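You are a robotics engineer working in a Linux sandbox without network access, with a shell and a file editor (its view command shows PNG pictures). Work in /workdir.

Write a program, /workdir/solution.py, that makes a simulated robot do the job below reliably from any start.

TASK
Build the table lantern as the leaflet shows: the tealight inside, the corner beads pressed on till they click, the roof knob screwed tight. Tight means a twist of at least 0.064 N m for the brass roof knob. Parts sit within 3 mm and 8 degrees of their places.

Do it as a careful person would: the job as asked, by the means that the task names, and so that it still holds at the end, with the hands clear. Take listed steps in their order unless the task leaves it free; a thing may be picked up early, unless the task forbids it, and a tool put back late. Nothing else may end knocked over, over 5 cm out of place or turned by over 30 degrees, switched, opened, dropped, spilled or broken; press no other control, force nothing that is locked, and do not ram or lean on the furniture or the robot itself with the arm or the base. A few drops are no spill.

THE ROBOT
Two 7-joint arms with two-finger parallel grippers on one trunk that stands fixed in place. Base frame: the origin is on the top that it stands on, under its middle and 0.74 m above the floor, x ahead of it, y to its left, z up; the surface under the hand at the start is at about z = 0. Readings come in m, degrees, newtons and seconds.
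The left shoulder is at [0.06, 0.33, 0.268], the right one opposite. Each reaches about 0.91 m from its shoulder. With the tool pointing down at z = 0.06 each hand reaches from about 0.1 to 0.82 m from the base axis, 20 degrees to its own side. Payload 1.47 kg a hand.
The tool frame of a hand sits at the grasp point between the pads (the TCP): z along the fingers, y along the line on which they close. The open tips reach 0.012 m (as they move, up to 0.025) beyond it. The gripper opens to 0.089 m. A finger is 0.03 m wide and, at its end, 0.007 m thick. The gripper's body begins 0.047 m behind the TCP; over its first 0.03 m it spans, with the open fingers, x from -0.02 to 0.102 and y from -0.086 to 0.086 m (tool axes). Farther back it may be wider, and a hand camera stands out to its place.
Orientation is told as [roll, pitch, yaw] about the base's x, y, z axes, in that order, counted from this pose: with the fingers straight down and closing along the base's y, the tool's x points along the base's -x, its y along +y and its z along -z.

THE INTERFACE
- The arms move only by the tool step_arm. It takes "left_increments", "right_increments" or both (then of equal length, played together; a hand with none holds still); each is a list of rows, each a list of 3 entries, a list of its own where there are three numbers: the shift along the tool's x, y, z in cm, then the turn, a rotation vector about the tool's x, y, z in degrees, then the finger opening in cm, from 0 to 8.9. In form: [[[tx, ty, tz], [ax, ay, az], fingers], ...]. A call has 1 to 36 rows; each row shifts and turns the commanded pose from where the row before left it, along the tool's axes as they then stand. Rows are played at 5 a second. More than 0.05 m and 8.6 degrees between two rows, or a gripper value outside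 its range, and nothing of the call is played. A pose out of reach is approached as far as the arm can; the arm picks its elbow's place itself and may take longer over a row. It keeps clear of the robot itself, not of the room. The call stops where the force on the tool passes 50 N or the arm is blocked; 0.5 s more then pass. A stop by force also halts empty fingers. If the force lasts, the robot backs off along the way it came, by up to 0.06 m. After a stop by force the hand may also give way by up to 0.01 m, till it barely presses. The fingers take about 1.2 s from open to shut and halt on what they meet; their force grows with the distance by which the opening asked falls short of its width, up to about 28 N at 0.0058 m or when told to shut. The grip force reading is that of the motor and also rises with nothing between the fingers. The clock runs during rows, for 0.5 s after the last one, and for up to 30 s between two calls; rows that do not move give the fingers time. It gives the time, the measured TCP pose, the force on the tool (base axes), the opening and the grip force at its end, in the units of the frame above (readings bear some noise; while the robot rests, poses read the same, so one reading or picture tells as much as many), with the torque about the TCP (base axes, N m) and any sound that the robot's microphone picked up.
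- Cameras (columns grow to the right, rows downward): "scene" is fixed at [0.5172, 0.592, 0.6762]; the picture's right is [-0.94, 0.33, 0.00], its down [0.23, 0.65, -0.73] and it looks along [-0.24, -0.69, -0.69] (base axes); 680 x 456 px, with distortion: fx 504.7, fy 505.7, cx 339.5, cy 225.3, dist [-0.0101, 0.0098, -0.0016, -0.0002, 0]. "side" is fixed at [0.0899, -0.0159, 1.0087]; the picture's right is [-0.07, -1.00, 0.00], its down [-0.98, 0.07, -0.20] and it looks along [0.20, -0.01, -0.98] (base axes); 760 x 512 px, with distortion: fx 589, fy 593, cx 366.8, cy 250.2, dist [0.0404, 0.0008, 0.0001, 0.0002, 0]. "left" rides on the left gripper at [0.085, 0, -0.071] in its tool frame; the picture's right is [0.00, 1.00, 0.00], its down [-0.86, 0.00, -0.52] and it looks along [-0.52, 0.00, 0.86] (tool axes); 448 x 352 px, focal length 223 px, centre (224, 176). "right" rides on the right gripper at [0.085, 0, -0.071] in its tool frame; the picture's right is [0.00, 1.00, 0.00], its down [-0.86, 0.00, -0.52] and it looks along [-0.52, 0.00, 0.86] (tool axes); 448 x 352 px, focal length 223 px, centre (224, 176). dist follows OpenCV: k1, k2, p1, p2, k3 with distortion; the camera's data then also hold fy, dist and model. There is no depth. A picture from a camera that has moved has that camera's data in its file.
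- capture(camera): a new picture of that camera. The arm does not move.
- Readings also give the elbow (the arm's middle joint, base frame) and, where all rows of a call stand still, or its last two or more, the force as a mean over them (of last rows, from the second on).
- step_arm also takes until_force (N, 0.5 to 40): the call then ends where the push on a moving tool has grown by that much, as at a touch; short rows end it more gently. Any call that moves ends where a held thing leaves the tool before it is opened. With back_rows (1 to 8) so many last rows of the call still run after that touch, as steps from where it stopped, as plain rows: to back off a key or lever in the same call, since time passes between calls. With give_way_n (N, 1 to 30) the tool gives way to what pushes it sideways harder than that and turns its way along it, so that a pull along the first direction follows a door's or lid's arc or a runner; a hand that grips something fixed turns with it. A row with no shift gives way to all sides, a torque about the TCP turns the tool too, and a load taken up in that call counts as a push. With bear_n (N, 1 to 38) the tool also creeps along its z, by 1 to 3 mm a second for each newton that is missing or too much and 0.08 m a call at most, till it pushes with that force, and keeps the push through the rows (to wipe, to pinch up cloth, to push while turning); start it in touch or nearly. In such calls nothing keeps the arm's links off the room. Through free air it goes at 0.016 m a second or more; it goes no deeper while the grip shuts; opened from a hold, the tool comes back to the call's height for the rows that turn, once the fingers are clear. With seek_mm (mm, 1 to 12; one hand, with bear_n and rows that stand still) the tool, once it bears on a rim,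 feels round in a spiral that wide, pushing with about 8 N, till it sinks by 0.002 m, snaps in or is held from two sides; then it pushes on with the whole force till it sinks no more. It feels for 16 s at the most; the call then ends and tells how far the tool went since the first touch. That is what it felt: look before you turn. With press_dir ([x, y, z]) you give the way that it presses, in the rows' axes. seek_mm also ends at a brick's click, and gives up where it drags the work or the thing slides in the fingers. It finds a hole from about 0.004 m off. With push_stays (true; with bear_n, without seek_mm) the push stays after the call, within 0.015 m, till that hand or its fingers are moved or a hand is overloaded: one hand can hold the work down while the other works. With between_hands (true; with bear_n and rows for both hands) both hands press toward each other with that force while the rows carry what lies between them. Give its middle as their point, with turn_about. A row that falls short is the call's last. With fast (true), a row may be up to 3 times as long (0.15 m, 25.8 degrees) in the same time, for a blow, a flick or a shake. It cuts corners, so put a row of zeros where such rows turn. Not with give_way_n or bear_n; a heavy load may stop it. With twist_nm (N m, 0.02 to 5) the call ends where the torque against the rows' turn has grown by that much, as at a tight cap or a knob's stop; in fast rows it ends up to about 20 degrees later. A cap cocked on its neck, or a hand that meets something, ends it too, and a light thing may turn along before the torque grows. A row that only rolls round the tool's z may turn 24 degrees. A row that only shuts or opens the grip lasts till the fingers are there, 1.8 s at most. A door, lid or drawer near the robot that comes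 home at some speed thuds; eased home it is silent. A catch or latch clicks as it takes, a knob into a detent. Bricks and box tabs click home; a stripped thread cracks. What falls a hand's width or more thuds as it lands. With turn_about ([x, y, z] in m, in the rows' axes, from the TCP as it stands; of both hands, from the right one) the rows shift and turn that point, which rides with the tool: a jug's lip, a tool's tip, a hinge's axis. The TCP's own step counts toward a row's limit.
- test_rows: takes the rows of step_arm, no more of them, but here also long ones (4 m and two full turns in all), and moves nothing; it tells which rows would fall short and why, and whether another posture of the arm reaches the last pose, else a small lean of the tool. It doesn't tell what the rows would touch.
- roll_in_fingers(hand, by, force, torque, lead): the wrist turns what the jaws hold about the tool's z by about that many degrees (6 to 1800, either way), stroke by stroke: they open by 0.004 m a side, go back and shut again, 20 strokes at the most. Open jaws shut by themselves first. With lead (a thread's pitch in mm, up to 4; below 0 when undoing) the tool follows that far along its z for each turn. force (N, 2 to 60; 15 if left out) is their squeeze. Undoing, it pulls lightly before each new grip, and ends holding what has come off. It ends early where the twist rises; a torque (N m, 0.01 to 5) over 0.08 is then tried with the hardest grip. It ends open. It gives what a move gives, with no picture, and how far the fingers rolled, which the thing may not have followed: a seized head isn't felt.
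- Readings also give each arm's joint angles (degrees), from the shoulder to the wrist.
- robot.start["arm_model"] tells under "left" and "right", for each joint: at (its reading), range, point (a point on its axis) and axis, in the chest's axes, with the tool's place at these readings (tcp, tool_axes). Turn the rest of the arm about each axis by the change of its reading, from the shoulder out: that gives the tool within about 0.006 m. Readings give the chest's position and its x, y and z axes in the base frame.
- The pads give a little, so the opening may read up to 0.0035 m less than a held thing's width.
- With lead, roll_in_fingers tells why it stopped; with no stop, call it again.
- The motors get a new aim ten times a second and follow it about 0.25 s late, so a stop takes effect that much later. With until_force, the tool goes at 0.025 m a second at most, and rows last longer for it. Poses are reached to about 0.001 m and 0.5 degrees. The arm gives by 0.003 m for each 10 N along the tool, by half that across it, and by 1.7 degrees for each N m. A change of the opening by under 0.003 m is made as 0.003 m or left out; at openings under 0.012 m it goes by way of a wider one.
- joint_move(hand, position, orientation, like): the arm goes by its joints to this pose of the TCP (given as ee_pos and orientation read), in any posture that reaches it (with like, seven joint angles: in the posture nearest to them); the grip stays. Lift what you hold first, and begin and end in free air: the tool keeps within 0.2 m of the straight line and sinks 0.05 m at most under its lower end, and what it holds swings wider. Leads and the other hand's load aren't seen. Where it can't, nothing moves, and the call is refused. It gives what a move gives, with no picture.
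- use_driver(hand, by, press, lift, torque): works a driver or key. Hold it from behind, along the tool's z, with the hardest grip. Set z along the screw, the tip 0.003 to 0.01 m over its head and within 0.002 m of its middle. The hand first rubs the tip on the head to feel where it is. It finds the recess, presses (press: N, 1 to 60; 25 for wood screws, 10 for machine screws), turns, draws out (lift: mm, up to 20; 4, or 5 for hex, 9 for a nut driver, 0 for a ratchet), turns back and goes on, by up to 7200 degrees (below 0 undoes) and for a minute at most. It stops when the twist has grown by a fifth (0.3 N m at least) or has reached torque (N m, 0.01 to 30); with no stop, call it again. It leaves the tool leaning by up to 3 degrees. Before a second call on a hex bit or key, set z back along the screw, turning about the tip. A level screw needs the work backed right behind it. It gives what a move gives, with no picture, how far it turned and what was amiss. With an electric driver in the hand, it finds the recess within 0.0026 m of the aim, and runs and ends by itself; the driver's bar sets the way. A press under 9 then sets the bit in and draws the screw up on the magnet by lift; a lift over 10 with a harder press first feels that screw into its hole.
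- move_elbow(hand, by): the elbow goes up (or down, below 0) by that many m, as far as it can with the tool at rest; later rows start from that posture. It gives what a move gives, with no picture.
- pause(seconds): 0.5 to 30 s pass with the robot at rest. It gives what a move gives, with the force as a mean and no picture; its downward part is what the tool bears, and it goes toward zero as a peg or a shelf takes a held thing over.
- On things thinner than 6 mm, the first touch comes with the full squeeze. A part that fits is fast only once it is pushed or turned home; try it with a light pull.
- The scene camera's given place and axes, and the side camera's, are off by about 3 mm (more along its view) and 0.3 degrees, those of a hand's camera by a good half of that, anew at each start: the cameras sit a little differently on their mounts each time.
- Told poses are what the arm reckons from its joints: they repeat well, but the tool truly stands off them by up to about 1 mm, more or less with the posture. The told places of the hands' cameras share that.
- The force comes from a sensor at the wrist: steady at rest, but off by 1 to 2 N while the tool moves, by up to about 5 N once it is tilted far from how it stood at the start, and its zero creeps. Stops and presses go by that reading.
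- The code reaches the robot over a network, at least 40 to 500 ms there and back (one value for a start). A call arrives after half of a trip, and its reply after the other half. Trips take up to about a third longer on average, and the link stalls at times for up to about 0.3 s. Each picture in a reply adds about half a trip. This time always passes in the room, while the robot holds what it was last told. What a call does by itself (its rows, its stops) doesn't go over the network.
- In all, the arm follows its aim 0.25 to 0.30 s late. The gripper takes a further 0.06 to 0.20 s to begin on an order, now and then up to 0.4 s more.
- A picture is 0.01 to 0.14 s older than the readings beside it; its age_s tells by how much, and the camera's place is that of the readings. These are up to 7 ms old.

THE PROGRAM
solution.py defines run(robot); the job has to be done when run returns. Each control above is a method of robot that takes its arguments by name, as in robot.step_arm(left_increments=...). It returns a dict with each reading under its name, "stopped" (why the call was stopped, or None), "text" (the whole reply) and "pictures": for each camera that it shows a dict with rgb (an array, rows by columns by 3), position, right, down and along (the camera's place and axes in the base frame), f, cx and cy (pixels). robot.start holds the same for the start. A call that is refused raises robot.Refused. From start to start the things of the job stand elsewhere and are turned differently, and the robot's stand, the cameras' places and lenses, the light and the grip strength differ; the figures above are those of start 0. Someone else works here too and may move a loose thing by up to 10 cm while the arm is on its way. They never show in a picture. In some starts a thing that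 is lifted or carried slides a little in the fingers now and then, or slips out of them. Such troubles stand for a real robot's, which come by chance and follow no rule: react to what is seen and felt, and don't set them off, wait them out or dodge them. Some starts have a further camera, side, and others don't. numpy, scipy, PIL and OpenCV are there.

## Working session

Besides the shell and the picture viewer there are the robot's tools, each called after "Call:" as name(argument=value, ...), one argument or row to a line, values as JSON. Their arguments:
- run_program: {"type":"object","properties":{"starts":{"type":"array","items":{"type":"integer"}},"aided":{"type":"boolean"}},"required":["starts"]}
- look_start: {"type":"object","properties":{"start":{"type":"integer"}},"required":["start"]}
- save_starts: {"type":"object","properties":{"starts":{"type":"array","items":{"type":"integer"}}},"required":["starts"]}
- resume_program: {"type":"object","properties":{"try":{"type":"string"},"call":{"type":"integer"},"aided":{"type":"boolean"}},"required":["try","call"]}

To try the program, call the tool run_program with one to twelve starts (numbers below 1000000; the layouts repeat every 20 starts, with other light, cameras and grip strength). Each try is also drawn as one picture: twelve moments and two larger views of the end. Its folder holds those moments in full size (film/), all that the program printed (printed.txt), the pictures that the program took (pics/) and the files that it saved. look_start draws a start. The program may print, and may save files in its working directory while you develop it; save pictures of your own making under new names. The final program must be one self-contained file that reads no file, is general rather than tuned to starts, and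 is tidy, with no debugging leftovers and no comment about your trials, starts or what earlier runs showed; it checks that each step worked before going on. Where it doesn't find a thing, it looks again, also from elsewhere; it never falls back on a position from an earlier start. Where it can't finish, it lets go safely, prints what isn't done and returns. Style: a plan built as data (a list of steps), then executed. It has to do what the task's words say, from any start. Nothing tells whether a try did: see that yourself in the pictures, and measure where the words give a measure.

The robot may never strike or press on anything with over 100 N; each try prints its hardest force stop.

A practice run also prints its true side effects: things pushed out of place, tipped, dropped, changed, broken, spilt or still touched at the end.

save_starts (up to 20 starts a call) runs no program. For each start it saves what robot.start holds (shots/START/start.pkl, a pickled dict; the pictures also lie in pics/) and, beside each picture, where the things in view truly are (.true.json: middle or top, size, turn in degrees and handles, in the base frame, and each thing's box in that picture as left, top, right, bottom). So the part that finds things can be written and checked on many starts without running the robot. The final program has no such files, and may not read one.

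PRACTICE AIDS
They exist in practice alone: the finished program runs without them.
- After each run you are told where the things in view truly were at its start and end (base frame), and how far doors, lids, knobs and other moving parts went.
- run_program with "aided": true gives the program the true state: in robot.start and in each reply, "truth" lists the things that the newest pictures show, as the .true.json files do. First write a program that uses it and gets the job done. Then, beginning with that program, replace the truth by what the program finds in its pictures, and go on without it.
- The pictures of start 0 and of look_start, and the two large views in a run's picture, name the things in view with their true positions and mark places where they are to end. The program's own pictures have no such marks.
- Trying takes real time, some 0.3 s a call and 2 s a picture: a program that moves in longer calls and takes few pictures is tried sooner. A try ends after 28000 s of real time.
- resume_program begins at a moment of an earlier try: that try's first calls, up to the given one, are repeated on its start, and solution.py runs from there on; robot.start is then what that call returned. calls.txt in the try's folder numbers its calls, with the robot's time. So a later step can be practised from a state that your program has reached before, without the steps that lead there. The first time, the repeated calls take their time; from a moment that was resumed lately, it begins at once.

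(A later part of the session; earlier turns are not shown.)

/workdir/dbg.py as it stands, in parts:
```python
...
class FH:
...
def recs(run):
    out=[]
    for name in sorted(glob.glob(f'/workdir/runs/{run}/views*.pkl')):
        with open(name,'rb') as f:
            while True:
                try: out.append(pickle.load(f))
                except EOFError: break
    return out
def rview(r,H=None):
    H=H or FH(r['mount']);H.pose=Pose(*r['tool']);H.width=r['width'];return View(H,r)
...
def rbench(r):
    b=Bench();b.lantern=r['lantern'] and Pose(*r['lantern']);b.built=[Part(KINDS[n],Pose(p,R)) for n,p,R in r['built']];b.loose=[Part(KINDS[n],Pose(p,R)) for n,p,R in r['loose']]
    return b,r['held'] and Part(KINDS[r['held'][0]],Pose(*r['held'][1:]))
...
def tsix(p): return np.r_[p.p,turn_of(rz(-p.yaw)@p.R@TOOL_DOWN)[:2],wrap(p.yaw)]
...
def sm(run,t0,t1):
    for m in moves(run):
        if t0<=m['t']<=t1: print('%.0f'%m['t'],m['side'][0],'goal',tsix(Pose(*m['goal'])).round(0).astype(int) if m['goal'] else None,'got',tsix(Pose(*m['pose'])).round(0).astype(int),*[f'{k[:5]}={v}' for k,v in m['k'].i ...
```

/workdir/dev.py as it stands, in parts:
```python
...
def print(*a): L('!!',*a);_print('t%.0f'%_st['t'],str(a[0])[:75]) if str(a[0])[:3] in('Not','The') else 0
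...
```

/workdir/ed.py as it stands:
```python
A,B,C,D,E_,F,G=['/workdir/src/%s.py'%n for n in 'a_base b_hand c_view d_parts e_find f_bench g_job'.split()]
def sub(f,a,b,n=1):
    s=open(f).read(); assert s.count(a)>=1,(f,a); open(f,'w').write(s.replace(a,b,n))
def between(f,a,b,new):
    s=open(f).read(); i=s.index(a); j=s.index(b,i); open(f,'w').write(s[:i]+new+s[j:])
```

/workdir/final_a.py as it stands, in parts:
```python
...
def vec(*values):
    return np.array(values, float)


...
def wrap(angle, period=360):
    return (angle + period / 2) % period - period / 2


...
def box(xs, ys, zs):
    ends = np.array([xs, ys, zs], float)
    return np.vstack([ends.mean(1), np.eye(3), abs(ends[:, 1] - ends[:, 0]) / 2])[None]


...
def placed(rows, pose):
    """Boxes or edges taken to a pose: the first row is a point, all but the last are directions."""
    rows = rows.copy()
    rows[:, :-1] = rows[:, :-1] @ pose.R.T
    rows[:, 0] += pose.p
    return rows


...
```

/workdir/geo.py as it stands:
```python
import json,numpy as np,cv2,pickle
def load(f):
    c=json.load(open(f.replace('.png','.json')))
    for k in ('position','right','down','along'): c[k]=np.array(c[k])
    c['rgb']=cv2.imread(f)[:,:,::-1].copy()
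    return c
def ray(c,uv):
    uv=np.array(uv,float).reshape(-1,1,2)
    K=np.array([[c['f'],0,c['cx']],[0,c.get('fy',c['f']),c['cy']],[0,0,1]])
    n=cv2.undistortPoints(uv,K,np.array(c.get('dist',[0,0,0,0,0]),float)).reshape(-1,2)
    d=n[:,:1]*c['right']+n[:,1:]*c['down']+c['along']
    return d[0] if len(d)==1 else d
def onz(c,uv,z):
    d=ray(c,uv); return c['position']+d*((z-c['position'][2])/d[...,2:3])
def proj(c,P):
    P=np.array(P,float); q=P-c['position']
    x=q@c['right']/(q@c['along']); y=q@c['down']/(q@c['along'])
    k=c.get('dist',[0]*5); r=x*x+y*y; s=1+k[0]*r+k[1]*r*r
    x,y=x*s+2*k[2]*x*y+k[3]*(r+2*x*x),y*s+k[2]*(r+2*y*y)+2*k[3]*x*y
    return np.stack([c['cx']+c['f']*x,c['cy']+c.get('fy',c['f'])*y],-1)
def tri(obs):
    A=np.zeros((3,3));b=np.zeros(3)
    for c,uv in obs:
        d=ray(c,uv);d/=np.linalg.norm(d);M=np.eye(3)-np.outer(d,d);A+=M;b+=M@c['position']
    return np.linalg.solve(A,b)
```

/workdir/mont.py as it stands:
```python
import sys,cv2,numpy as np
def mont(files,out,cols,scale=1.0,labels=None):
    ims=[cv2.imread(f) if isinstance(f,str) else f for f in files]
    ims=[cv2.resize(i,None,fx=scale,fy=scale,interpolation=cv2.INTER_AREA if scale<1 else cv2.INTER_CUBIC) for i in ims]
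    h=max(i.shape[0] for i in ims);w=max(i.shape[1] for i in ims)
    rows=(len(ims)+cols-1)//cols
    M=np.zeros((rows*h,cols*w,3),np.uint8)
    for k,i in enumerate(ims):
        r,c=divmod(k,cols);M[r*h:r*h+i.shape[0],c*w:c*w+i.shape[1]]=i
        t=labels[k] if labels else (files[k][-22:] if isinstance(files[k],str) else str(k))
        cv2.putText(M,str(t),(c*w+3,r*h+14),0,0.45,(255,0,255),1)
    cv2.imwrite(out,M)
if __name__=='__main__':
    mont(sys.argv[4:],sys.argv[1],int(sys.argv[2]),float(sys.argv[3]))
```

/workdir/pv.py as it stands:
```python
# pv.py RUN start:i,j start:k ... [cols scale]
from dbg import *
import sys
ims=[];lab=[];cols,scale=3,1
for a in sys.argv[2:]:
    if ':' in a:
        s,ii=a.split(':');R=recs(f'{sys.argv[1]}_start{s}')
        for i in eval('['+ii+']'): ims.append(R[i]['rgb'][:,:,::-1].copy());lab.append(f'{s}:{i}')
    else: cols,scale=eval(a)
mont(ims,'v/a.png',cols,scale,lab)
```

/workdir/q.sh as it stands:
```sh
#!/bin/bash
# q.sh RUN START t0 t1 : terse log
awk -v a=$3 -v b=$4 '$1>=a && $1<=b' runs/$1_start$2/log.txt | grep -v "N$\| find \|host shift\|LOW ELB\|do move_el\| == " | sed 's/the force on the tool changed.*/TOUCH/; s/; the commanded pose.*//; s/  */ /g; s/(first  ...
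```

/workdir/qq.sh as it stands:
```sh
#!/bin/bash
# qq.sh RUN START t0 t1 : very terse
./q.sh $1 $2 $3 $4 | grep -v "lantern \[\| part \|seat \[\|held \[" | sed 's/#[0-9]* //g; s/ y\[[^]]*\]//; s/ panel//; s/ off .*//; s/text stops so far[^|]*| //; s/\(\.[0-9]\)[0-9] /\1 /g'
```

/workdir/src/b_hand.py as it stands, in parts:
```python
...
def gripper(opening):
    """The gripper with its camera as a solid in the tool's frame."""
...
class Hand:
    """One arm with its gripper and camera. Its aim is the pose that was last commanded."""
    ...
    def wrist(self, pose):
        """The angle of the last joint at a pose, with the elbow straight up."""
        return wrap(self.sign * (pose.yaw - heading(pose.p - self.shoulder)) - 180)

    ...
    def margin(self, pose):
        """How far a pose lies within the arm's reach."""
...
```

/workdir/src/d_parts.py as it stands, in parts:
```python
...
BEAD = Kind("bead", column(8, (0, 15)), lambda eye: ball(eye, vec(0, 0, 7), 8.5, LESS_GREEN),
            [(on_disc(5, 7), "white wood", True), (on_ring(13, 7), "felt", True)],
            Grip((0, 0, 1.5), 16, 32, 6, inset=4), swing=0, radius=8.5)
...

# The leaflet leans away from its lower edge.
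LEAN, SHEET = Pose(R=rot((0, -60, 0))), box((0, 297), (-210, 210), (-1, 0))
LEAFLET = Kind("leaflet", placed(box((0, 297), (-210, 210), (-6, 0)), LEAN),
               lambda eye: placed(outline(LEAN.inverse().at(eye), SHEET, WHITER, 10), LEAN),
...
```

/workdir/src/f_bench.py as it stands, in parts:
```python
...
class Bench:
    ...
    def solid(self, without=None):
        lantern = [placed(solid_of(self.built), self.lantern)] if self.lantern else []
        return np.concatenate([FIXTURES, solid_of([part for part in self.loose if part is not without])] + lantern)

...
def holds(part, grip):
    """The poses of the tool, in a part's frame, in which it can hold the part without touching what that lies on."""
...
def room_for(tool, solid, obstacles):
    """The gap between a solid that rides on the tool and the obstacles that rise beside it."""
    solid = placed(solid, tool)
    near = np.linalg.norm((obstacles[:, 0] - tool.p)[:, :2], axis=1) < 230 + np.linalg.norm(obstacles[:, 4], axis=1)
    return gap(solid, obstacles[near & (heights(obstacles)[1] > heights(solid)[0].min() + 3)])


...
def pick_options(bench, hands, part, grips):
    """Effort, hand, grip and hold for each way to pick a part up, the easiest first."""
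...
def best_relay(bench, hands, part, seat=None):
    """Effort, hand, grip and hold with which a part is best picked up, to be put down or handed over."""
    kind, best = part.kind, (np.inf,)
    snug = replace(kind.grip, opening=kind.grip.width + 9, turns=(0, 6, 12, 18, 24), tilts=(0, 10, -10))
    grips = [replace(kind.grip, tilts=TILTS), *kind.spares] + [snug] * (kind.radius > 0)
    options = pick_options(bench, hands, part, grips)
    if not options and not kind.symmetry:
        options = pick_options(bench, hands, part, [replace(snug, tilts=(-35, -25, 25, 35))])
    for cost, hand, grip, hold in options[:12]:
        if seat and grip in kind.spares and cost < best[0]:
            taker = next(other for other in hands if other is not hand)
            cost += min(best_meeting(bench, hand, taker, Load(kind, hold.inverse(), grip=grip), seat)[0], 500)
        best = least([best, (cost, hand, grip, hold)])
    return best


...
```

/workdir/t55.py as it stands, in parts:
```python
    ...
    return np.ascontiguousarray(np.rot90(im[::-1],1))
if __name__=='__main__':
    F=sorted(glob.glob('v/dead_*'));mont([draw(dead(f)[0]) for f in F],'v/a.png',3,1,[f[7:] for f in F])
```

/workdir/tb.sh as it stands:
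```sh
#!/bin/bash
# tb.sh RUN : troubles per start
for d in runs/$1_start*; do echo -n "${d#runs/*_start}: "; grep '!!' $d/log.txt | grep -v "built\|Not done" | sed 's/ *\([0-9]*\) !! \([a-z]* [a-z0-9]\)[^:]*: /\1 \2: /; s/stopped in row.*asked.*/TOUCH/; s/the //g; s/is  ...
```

```bash
cd /workdir; cp -r src src_049; ./tb.sh 049 | cut -c1-300; ./qq.sh 049 160 800 1300 | cut -c1-200
```

```text
143: 
151: 
152: 
153: 222 post 1: post SLIP;394 post 3: post SLIP;
154: 774 bead 4: bead gone;
155: 912 bead 4: bead does not go in;
156: 190 tealight i: tealight gone;
157: 
158: 88 calibrate t: base gone;561 green p: green panel SLIP;
159: 
160: 418 post 4: post SLIP;800 bead 1: bead gone;885 bead 1: bead gone;1154 bead 4: TOUCH;1184 bead 4: TOUCH;1191 bead 4: bead is out of reach;1231 bead 4: moving lantern does not bring it with;
161: 864 bead 4: bead does not go in;
 800 !! the bead is not where it was
 822 locate 2 bead c[422.9 -60.5 8.1] lean 0 z[0. 0. 1.] s1.0 
 870 locate 4 bead c[423.7 -60.4 7.8] lean 0 z[0. 0. 1.] s0.9 
 870 choose r bead c[497.4 31.2 7.5] lean 0 z[0. 0. 1.]  tilt 0/0 w16)
 885 !! the bead is not where it was
 907 locate 2 bead c[536.3 17.2 8. ] lean 0 z[0. 0. 1.] s0.8 
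 955 locate 4 bead c[536.8 17.2 8.1] lean 0 z[0. 0. 1.] s0.8 
 955 choose r bead c[189.2 37.8 7.5] lean 0 z[0. 0. 1.]  tilt 10/10 w16)
 1000 lower 1.1
 1011 bear 12 [367.4 87.5 163.7] yaw -86.8 twist 0.0 [0.2 -1.3 11.9]
 1014 text heard: snap
 1014 bear 20 [367.4 87.5 162.3] yaw -86.7 twist 0.0 [-0.5 -3.1 20.6]
 1015 bear 1 [367. 84.4 162.9] yaw -86.7 twist 0.0 [-0.5 0.3 1.8]
 1016 choose r bead c[432.1 47.9 7.5] lean 0 z[0. 0. 1.]  tilt 20/20 w16)
 1054 lower 0.8
 1070 text heard: snap
 1070 bear 12 [268.4 82. 162.4] yaw -176.3 twist 0.0 [-1.0 -0.6 10.0]
 1072 bear 1 [267.3 79.8 162.9] yaw -176.3 twist 0.0 [0.0 -0.1 0.3]
 1073 choose r bead c[423.7 -60.4 7.8] lean 0 z[0. 0. 1.]  tilt 20/20 w16)
 1109 lower -1.6
 1126 text heard: snap
 1126 bear 12 [274.1 -18. 162.5] yaw -206.7 twist 0.0 [-1.0 -1.7 11.8]
 1128 bear 1 [273.7 -19.1 162.5] yaw -206.7 twist 0.0 [1.0 -0.7 2.0]
 1139 choose l bead c[536.8 17.2 8.1] lean 0 z[0. 0. 1.]  tilt 20/20 w16)
 1154 !! stopped in row 1 left hand): TOUCH
 1169 choose r bead c[536.8 17.2 8.1] lean 0 z[0. 0. 1.]  tilt 20/20 w16)
 1184 !! stopped in row 1 right hand): TOUCH
 1191 choose FAIL
 1191 !! the bead is out of reach
 1231 room [321.0 34.0 0.5 -0.0 0.0 3.25] -> [321.0 34.0 0.5 -0.0 0.0 3.25] FAIL
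 1231 !! moving the lantern does not bring it within reach
 1231 !! bead 4 pressed on till it clicks; roof onto the frame; knob screwed tight; hands clear
 1271 real 1203 s
```

```bash
cd /workdir && ./q.sh 049 160 1128 1192 | cut -c1-200; grep "find leaflet" runs/049_start160/log.txt; python -c "
from dbg import *
sm('049_start160',1138,1192)"; n=$(awk '$1>1139 && / look /{print $3; exit}' runs/049_start160/log.txt); m=$(awk '$1>907 && / look /{print $3; exit}' runs/049_start160/log.txt); python pv.py 049 160:$n,$((n+1)),$m,$((m+1)),$((m+2)),$((m+3)) 3,1.1
```

```text
 1128 bear 1 [273.7 -19.1 162.5] yaw -206.7 twist 0.03 [1.0 -0.7 2.0]
 1139 choose l bead c[536.8 17.2 8.1] lean 0 z[0. 0. 1.] y[0. 1. 0.]  tilt 20/20 w16)
 1154 !! stopped in row 1 left hand): TOUCH
 1169 choose r bead c[536.8 17.2 8.1] lean 0 z[0. 0. 1.] y[0. 1. 0.]  tilt 20/20 w16)
 1184 !! stopped in row 1 right hand): TOUCH
 1191 choose FAIL
 1191 !! the bead is out of reach
   49     find leaflet [[548.0, -8.0, -1.0]]
1138 r goal [ 140 -640  380    0    0 -160] got [ 140 -641  380    0    0 -160]  F [-0.2, -0.7, -0.7] w 0 q7 -53
1139 r goal [ 140 -640  380    0    0 -160] got [ 140 -640  380    0    0 -160]  F [0.0, -0.7, -0.7] w 0 q7 -52
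1141 l goal [140 640 380   0   0 160] got [140 640 380   0   0 160]  F [0.2, 0.2, -0.7] w 37 q7 -81
1146 l goal [ 534   17  260    0  -20 -180] got [ 535   18  260    0  -20 -180] grip=32  F [0.1, 0.3, -0.7] w 32 q7 37
1152 l goal [ 534   17  131    0  -20 -180] got [ 535   16  142    0  -18 -180] grip=32 until=6.0 STOP F [-1.1, 0.6, 0.5] w 32 q7 36
1154 l goal [ 534   17  131    0  -20 -180] got [ 536   16  142    0  -17 -180] grip=32 until=6.0 STOP F [-1.2, 0.5, 0.7] w 32 q7 36
1155 l goal None got [ 535   16  142    0  -18 -180] grip=45.8  F [-1.3, 0.2, 1.5] w 46 q7 36
1160 l goal [ 535   16  260    0  -18 -180] got [ 536   16  259    0  -19 -180] until=25  F [0.1, 0.1, -0.9] w 46 q7 37
1162 l goal [ 535   16  260    0  -18 -180] got [ 536   16  259    0  -19 -180]  F [0.2, -0.1, -0.9] w 46 q7 37
1167 l goal [140 640 380   0   0 160] got [142 642 381   0   0 160]  F [-0.1, 0.3, -0.3] w 46 q7 -80
1168 l goal [140 640 380   0   0 160] got [141 640 380   0   0 160]  F [0.3, 0.2, -0.9] w 46 q7 -80
1169 l goal [140 640 380   0   0 160] got [140 640 380   0   0 160]  F [0.4, 0.1, -0.9] w 46 q7 -80
1171 r goal [ 140 -640  380    0    0 -160] got [ 140 -640  380    0    0 -160]  F [0.1, -0.6, -1.2] w 0 q7 -52
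1177 r goal [ 534   17  260    0  -20 -180] got [535  16 261   0 -20 180] grip=32  F [-0.8, -1.0, -0.6] w 32 q7 22
1183 r goal [ 534   17  131    0  -20 -180] got [534  18 144   0 -19 180] grip=32 until=6.0 STOP F [-1.9, -0.5, 0.2] w 32 q7 16
1184 r goal [ 534   17  131    0  -20 -180] got [535  17 145   0 -19 180] grip=32 until=6.0 STOP F [-2.3, -1.0, 1.5] w 32 q7 15
1186 r goal None got [535  17 145   0 -19 180] grip=45.8  F [-3.0, -1.7, 2.2] w 46 q7 16
1191 r goal [534  17 260   0 -19 180] got [536  16 258   0 -20 180] until=25  F [-0.9, -1.1, -0.5] w 46 q7 22
```

View /workdir/v/a.png

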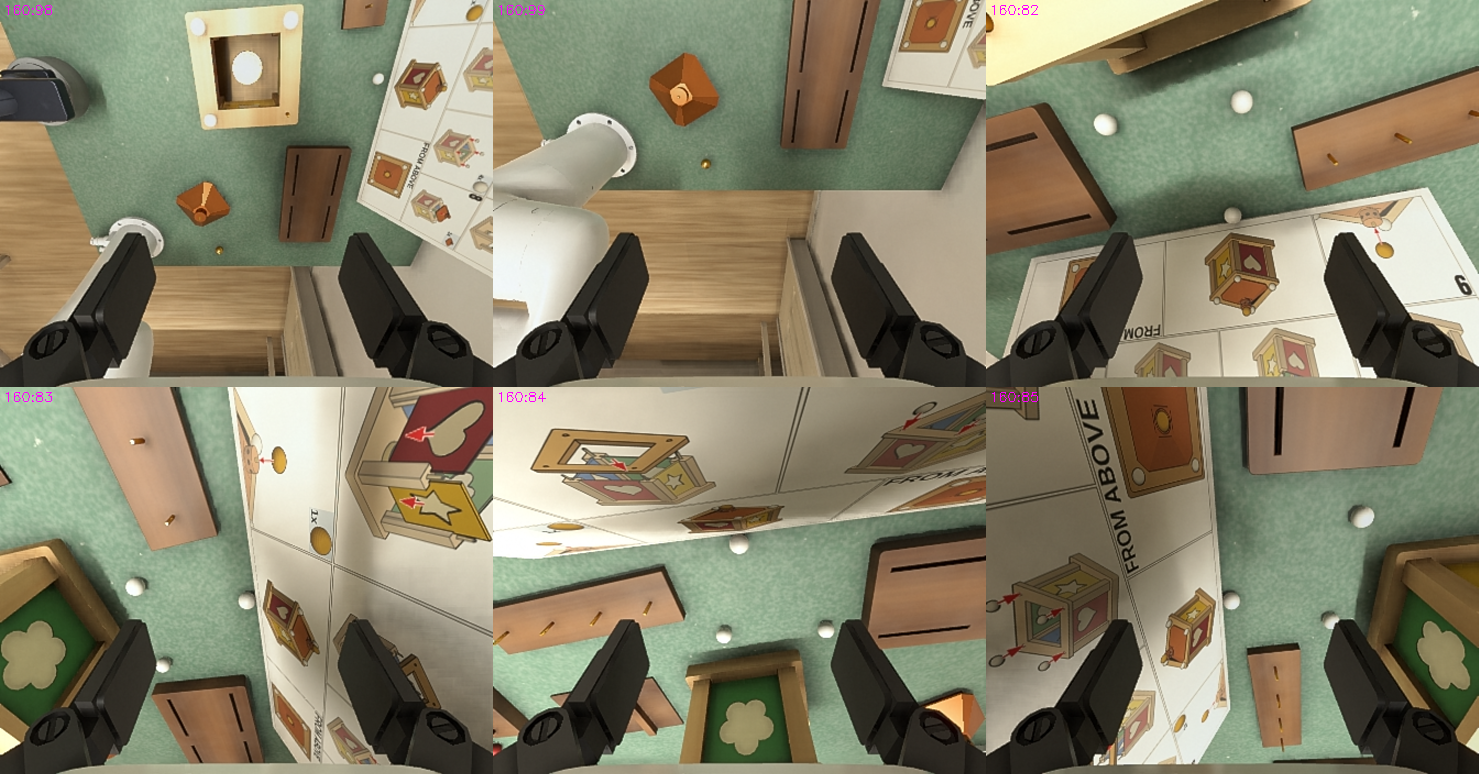

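```bash
cd /workdir && python - <<'E'
from ed import *
sub(D,'placed(box((0, 297), (-210, 210), (-6, 0)), LEAN)','placed(box((0, 297), (-210, 210), (-90, 0)), LEAN)')
sub(D,'# The leaflet leans away from its lower edge.','# The leaflet leans away from its lower edge; no hand can get behind it.')
E
awk '$1>=1184 && $1<=1191' runs/049_start160/log.txt | cut -c1-150; cat > t74.py <<'E'
from dbg import *
def mkhand(side,q7=-60):
    h=Hand.__new__(Hand);h.side=side;h.sign=1 if side=='left' else -1;h.shoulder=vec(60,330*h.sign,268);h.barred=[];h.joints=[0]*6+[q7];h.dazzled=False;return h
R=recs('049_start160');r=R[98];b,_=rbench(r)
M={s:[x['mount'] for x in R if x['side']==s][-1] for s in('left','right')}
b.views=[rview(x,FH(M[x['side']])) for x in R[:5]]
part=[p for p in b.loose if p.kind is BEAD][0];H=[mkhand('right'),mkhand('left')]
if __name__=='__main__':
  print(part.pose.p)
  snug = replace(BEAD.grip, opening=25, turns=(0, 6, 12, 18, 24), tilts=(0, 10, -10,1,-1))
  for c,h,g,hold in pick_options(b,H,part,[BEAD.grip,snug])[:12]:
    t=part.pose@hold;print('%.1f'%c,h.side,tsix(t).round(),g.opening)
  for hold in holds(part,BEAD.grip):
    t=part.pose@hold
    if abs(wrap(t.yaw))<5: print(tsix(t).round(),[(round(h.wrist(t)),round(h.margin(t))) for h in H],room_for(t,gripper(32),b.solid(without=part)))
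E
python t74.py
```

```text
 1184 !! bead 4 pressed on till it clicks: stopped in row 1 (right hand): the force on the tool changed by as much as was asked; the commanded pose no
 1191 == bead 4 pressed on till it clicks
 1191     choose FAIL cpu 0.8
 1191 !! bead 4 pressed on till it clicks: the bead is out of reach
[536.78  17.2    0.55]
64.4 right [526.  17.  27.   0.   1.   0.] 25
75.9 right [526.  18.  27.   0.   1.  -6.] 25
77.0 left [526.  17.  27.   0.   1.   0.] 25
78.7 right [526.  16.  27.   0.   1.   6.] 25
88.6 left [526.  16.  27.   0.   1.   6.] 25
92.7 right [526.  19.  27.   0.   1. -12.] 25
112.6 left [526.  15.  27.   0.   1.  12.] 25
[537.  17.  27.   0.   0.   0.] [(-144, 127), (-147, 147)] -2.990359137204905
[544.  17.  29.   0. -10.   0.] [(-144, 155), (-147, 175)] -9.919857648333561
[540.  17.  31.   0. -20.   0.] [(-144, 188), (-147, 209)] -6.7003601723867305
[536.  17.  32.   0. -30.   0.] [(-144, 215), (-147, 237)] -2.953866189027721
[532.  17.  30.   0.  15.   0.] [(-144, 77), (-146, 95)] -9.78656260048492
[538.  17.  32.   0.  30.   0.] [(-144, 15), (-147, 31)] -37.25588221669413
[542.  17.  31.   0.  40.   0.] [(-144, -25), (-147, -10)] -72.18205635033843
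```

```bash
cd /workdir && python - <<'E'
from ed import *
sub(F,'turns=(0, 6, 12, 18, 24), tilts=(0, 10, -10))','turns=(0, 6, 12, 18, 24), tilts=(0, 2, -2, 10, -10))')
E
./q.sh 049 155 820 1110 | grep -v "lantern \[" | cut -c1-130 | head -32; echo; ./q.sh 049 161 780 1060 | grep -v "lantern \[" | cut -c1-130 | head -32; cat bs.py
```

```text
 831 text heard: snap
 831 bear 12 [284.9 -71.8 162.1] yaw -35.6 twist 0.02 [-2.0 -1.4 11.8]
 832 bear 1 [283.4 -72.9 162.3] yaw -35.6 twist 0.02 [0.5 1.1 2.3]
 833 choose r bead c[439.4 -56.5 7.5] lean 0 z[0. 0. 1.] y[-0. 1. 0.]  tilt 20/20 w16)
#82  845 part bead [-0.41 2.79 0. ] s0.82  
#83  851 part bead [-0.02 0.3 0. ] s0.50  
#84  860 held [0.55 -0.24 1.57 -0. 0. -0. ] s0.80  
 864 lower 6.5 off [0.67 -0.23] F [0.0 0.5 -0.5] ) stop
#85  867 held [0.01 0.01 -0.2 0. 0. 0. ] s0.82  
 872 lower 6.5 off [-0.23 -0.39] F [-0.3 -0.1 -0.5] ) stop
#86  874 held [0.14 -0. 0.35 0. 0. 0. ] s0.81  
 880 lower 5.1 off [-0.2 -0.15] F [-0.4 0.4 -0.4] ) stop
#87  882 held [-0.06 0.1 -0.24 0. 0. 0. ] s0.86  
 888 lower 5.9 off [0.25 0.19] F [-0.1 0.3 0.1] ) stop
#88  890 held [0.14 0.59 0.36 0. -0. 0. ] s0.87  
 895 lower 5.9 off [0.06 -0.15] F [-0.2 0.1 -0.3] ) stop
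#89  898 held [-0.07 -0.42 -0.28 -0. 0. 0. ] s0.77  
 903 lower 6.1 off [0.06 -0.43] F [-0.1 0.4 -0.3] ) stop
#90  905 held [-0.09 -0.26 -0.22 0. 0. 0. ] s0.73  
 911 lower 5.5 off [0.07 0.03] F [-0.2 0.6 -0.5] ) stop
 912 !! the bead does not go in
#91  930 held [2.79 0.05 -3.42 0. -0. 0. ] s0.73  
 937 lower 0.6 off [-0.25 -0.14] F [-0.2 0.0 -0.7] ) stop
 940 set_down [200. 40. 0. 0. 0. 120.] 
#92 #93  950 locate 2 bead c[201.9 37.2 8. ] lean 0 z[0. 0. 1.] y[0. 1. 0.] s1.00 
#94 #95 #96 #97  998 locate 4 bead c[201.6 37.3 7.6] lean 0 z[0. 0. 1.] y[0. 1. 0.] s1.00 
 998 choose r bead c[201.6 37.3 7.6] lean 0 z[0. 0. 1.] y[0. 1. 0.]  tilt 0/0 w16)
#98  1012 part bead [-0.1 -0.27 0. ] s1.00  
#99  1018 part bead [0.6 0.52 0. ] s0.89  
#100  1029 held [-0.31 -0.07 0.28 -0. 0. -0. ] s1.00  
 1034 lower 1.7 off [0.46 -0.28] F [0.0 -0.4 0.4] ) stop
 1044 bear 12 [384.5 -81.6 163.1] yaw -155.6 twist 0.01 [-1.8 -0.2 11.7]

 781 bear 1 [268.3 -6. 162.4] yaw -190.7 twist 0.01 [0.6 1.2 2.1]
 782 choose r bead c[450.2 11.9 7.5] lean 0 z[0. 0. 1.] y[-0. 1. 0.]  tilt 20/20 w16)
#73  792 part bead [-0.9 1.05 0. ] s1.00  
#74  798 part bead [0.19 0.02 0. ] s0.68  
#75  808 held [0.89 0.03 2.07 0. 0. 0. ] s0.86  
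 813 lower 7.1 off [0.47 0.5 ] F [-0.3 -0.1 0.9] ) stop
#76  816 held [0.03 -0.16 0.02 0. 0. 0. ] s0.86  
 821 lower 7.2 off [0.57 0.09] F [-0.3 0.0 0.7] ) stop
#77  824 held [-0.04 0.24 -0.01 0. 0. 0. ] s0.91  
 830 lower 7.5 off [0.45 0.18] F [-0.2 -0.1 0.8] ) stop
#78  832 held [-0.03 -0.12 -0.29 0. 0. 0. ] s0.91  
 838 lower 7.1 off [0.32 0.17] F [-0.2 0.0 0.3] ) stop
#79  840 held [0.02 0.11 0.13 0. 0. 0. ] s0.91  
 846 lower 7.2 off [0.92 -0.22] F [-0.2 0.1 0.5] ) stop
#80  849 held [0.1 0.15 0.22 -0. -0. -0. ] s0.95  
 854 lower 6.8 off [0.58 -0.08] F [-0.3 0.2 0.5] ) stop
#81  857 held [-0.02 -0.37 0.02 -0. 0. 0. ] s0.86  
 862 lower 6.9 off [-0.05 0.23] F [-0.1 0.2 0.7] ) stop
 864 !! the bead does not go in
#82  881 held [1.23 0.38 -2.03 0. 0. 0. ] s0.96  
 890 lower -1.9 off [1.77 0.55] F [-0.6 0.2 0.0] ) stop
 894 set_down [240. -120. 0. 0. 0. 30.] 
#83 #84  908 locate 2 bead c[243.2 -118.9 8.1] lean 0 z[0. 0. 1.] y[0. 1. 0.] s1.00 
#85 #86 #87 #88  960 locate 4 bead c[243.3 -119.1 7.5] lean 0 z[0. 0. 1.] y[0. 1. 0.] s1.00 
 960 choose r bead c[243.3 -119.1 7.5] lean 0 z[0. 0. 1.] y[0. 1. 0.]  tilt 0/0 w16)
#89  973 part bead [-0.15 -0.19 0. ] s0.96  
#90  980 part bead [0.32 -0.11 0. ] s1.00  
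#91  990 held [-0.22 -0.24 0.51 -0. -0. 0. ] s0.92  
 996 lower 1.5 off [0.18 0.13] F [-0.2 -0.2 0.8] ) stop
 1007 bear 12 [370.2 -21.6 163.1] yaw -190.5 twist 0.01 [-1.9 -1.1 12.3]
 1009 text heard: snap
 1009 bear 20 [370. -21.8 161.7] yaw -190.5 twist 0.01 [-1.0 0.0 17.8]
import glob,re,sys,collections
rows=[]
for d in sorted(sum((glob.glob(f'runs/{r}_*') for r in sys.argv[1].split(',')),[])):
    cur=None;step=''
    for l in open(d+'/log.txt'):
        if '==' in l: step=l.split('== ')[1]
        if not step.startswith(sys.argv[2]): cur=None;continue
        m=re.search(r"choose.*tilt (\d+)/\d+ w",l)
        if m: cur=[d[5:].replace('_start',':'),l.split()[0],int(m[1]),[]];rows.append(cur)
        elif cur:
            m=re.search(r"lower (\S+)",l)
            if m: cur[3].append(m[1]+('*' if '8.0)' in l else ''))
            if 'snap' in l: cur[3].append('S')
            if 'set_down' in l: cur[3].append('D')
            if '!!' in l: cur[3].append('!'+l.strip()[-10:])
rows=[r for r in rows if r[3]]
c=collections.Counter()
for r in rows:
    plain=len(r[3])<=2 and r[3][0][0]!='!' and r[3][0]!='FAIL' and float(r[3][0])<2 and 'D' not in r[3]
    if plain: c[r[2]]+=1
    else: print(r[0],r[1],'tilt',r[2],*r[3])
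print('plain',dict(c))
```

```bash
cd /workdir && ls && wc -l src/*.py && cat mk.sh
```

```text
att.py
bs.py
dbg.py
dev.py
drops.pkl
ds.py
e1.py
e10.py
e11.py
e12.py
e13.py
e14.py
e15.py
e16.py
e17.py
e18.py
e19.py
e2.py
e20.py
e3.py
e4.py
e5.py
e6.py
e7.py
e8.py
e9.py
ed.py
ed1.py
final_a.py
geo.py
grooves.pkl
hs.py
hv.py
lg.sh
lib0.py
lint.py
loc_035.pkl
loc_036.pkl
loc_037.pkl
m1.py
m1b.py
m1c.py
mk.sh
mkloc.py
mkx.sh
mont.py
o1.txt
o2.txt
pics
pp.py
pv.py
q.sh
qq.sh
runs
shots
sl.py
solution.py
src
src_038
src_040
src_041
src_042
src_043
src_044
src_049
start0
t.py
t1.py
t10.py
t11.py
t12.py
t13.py
t14.py
t15.py
t16.py
t17.py
t18.py
t19.py
t2.py
t20.py
t21.py
t22.py
t23.py
t24.py
t25.py
t26.py
t27.py
t28.py
t29.py
t3.py
t30.py
t31.py
t32.py
t33.py
t34.py
t35.py
t36.py
t37.py
t38.py
t4.py
t40.py
t41.py
t42.py
t43.py
t44.py
t45.py
t46.py
t47.py
t48.py
t49.py
t5.py
t50.py
t51.py
t52.py
t53.py
t54.py
t55.py
t56.py
t57.py
t58.py
t58_042.pkl
t58_043.pkl
t59.py
t6.py
t60.py
t61.py
t62.py
t63.py
t64.py
t65.py
t66.py
t67.py
t68.py
t69.py
t7.py
t70.py
t71.py
t72.py
t73.py
t74.py
t8.py
t9.py
tb.sh
tl.sh
tr.py
tw.py
v
vis.py
x0.py
x1.py
x2.py
x3.py
x4.py
  203 src/a_base.py
  148 src/b_hand.py
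  234 src/c_view.py
  238 src/d_parts.py
  162 src/e_find.py
  279 src/f_bench.py
  698 src/g_job.py
 1962 total
#!/bin/bash
cd /workdir; if [ "$1" = final ]; then cat src/[a-g]_*.py > solution.py; else cat src/[a-g]_*.py dev.py > solution.py; fi; python -c "exec(open('solution.py').read().replace(\"open('log.txt','w')\",'None'))"
```

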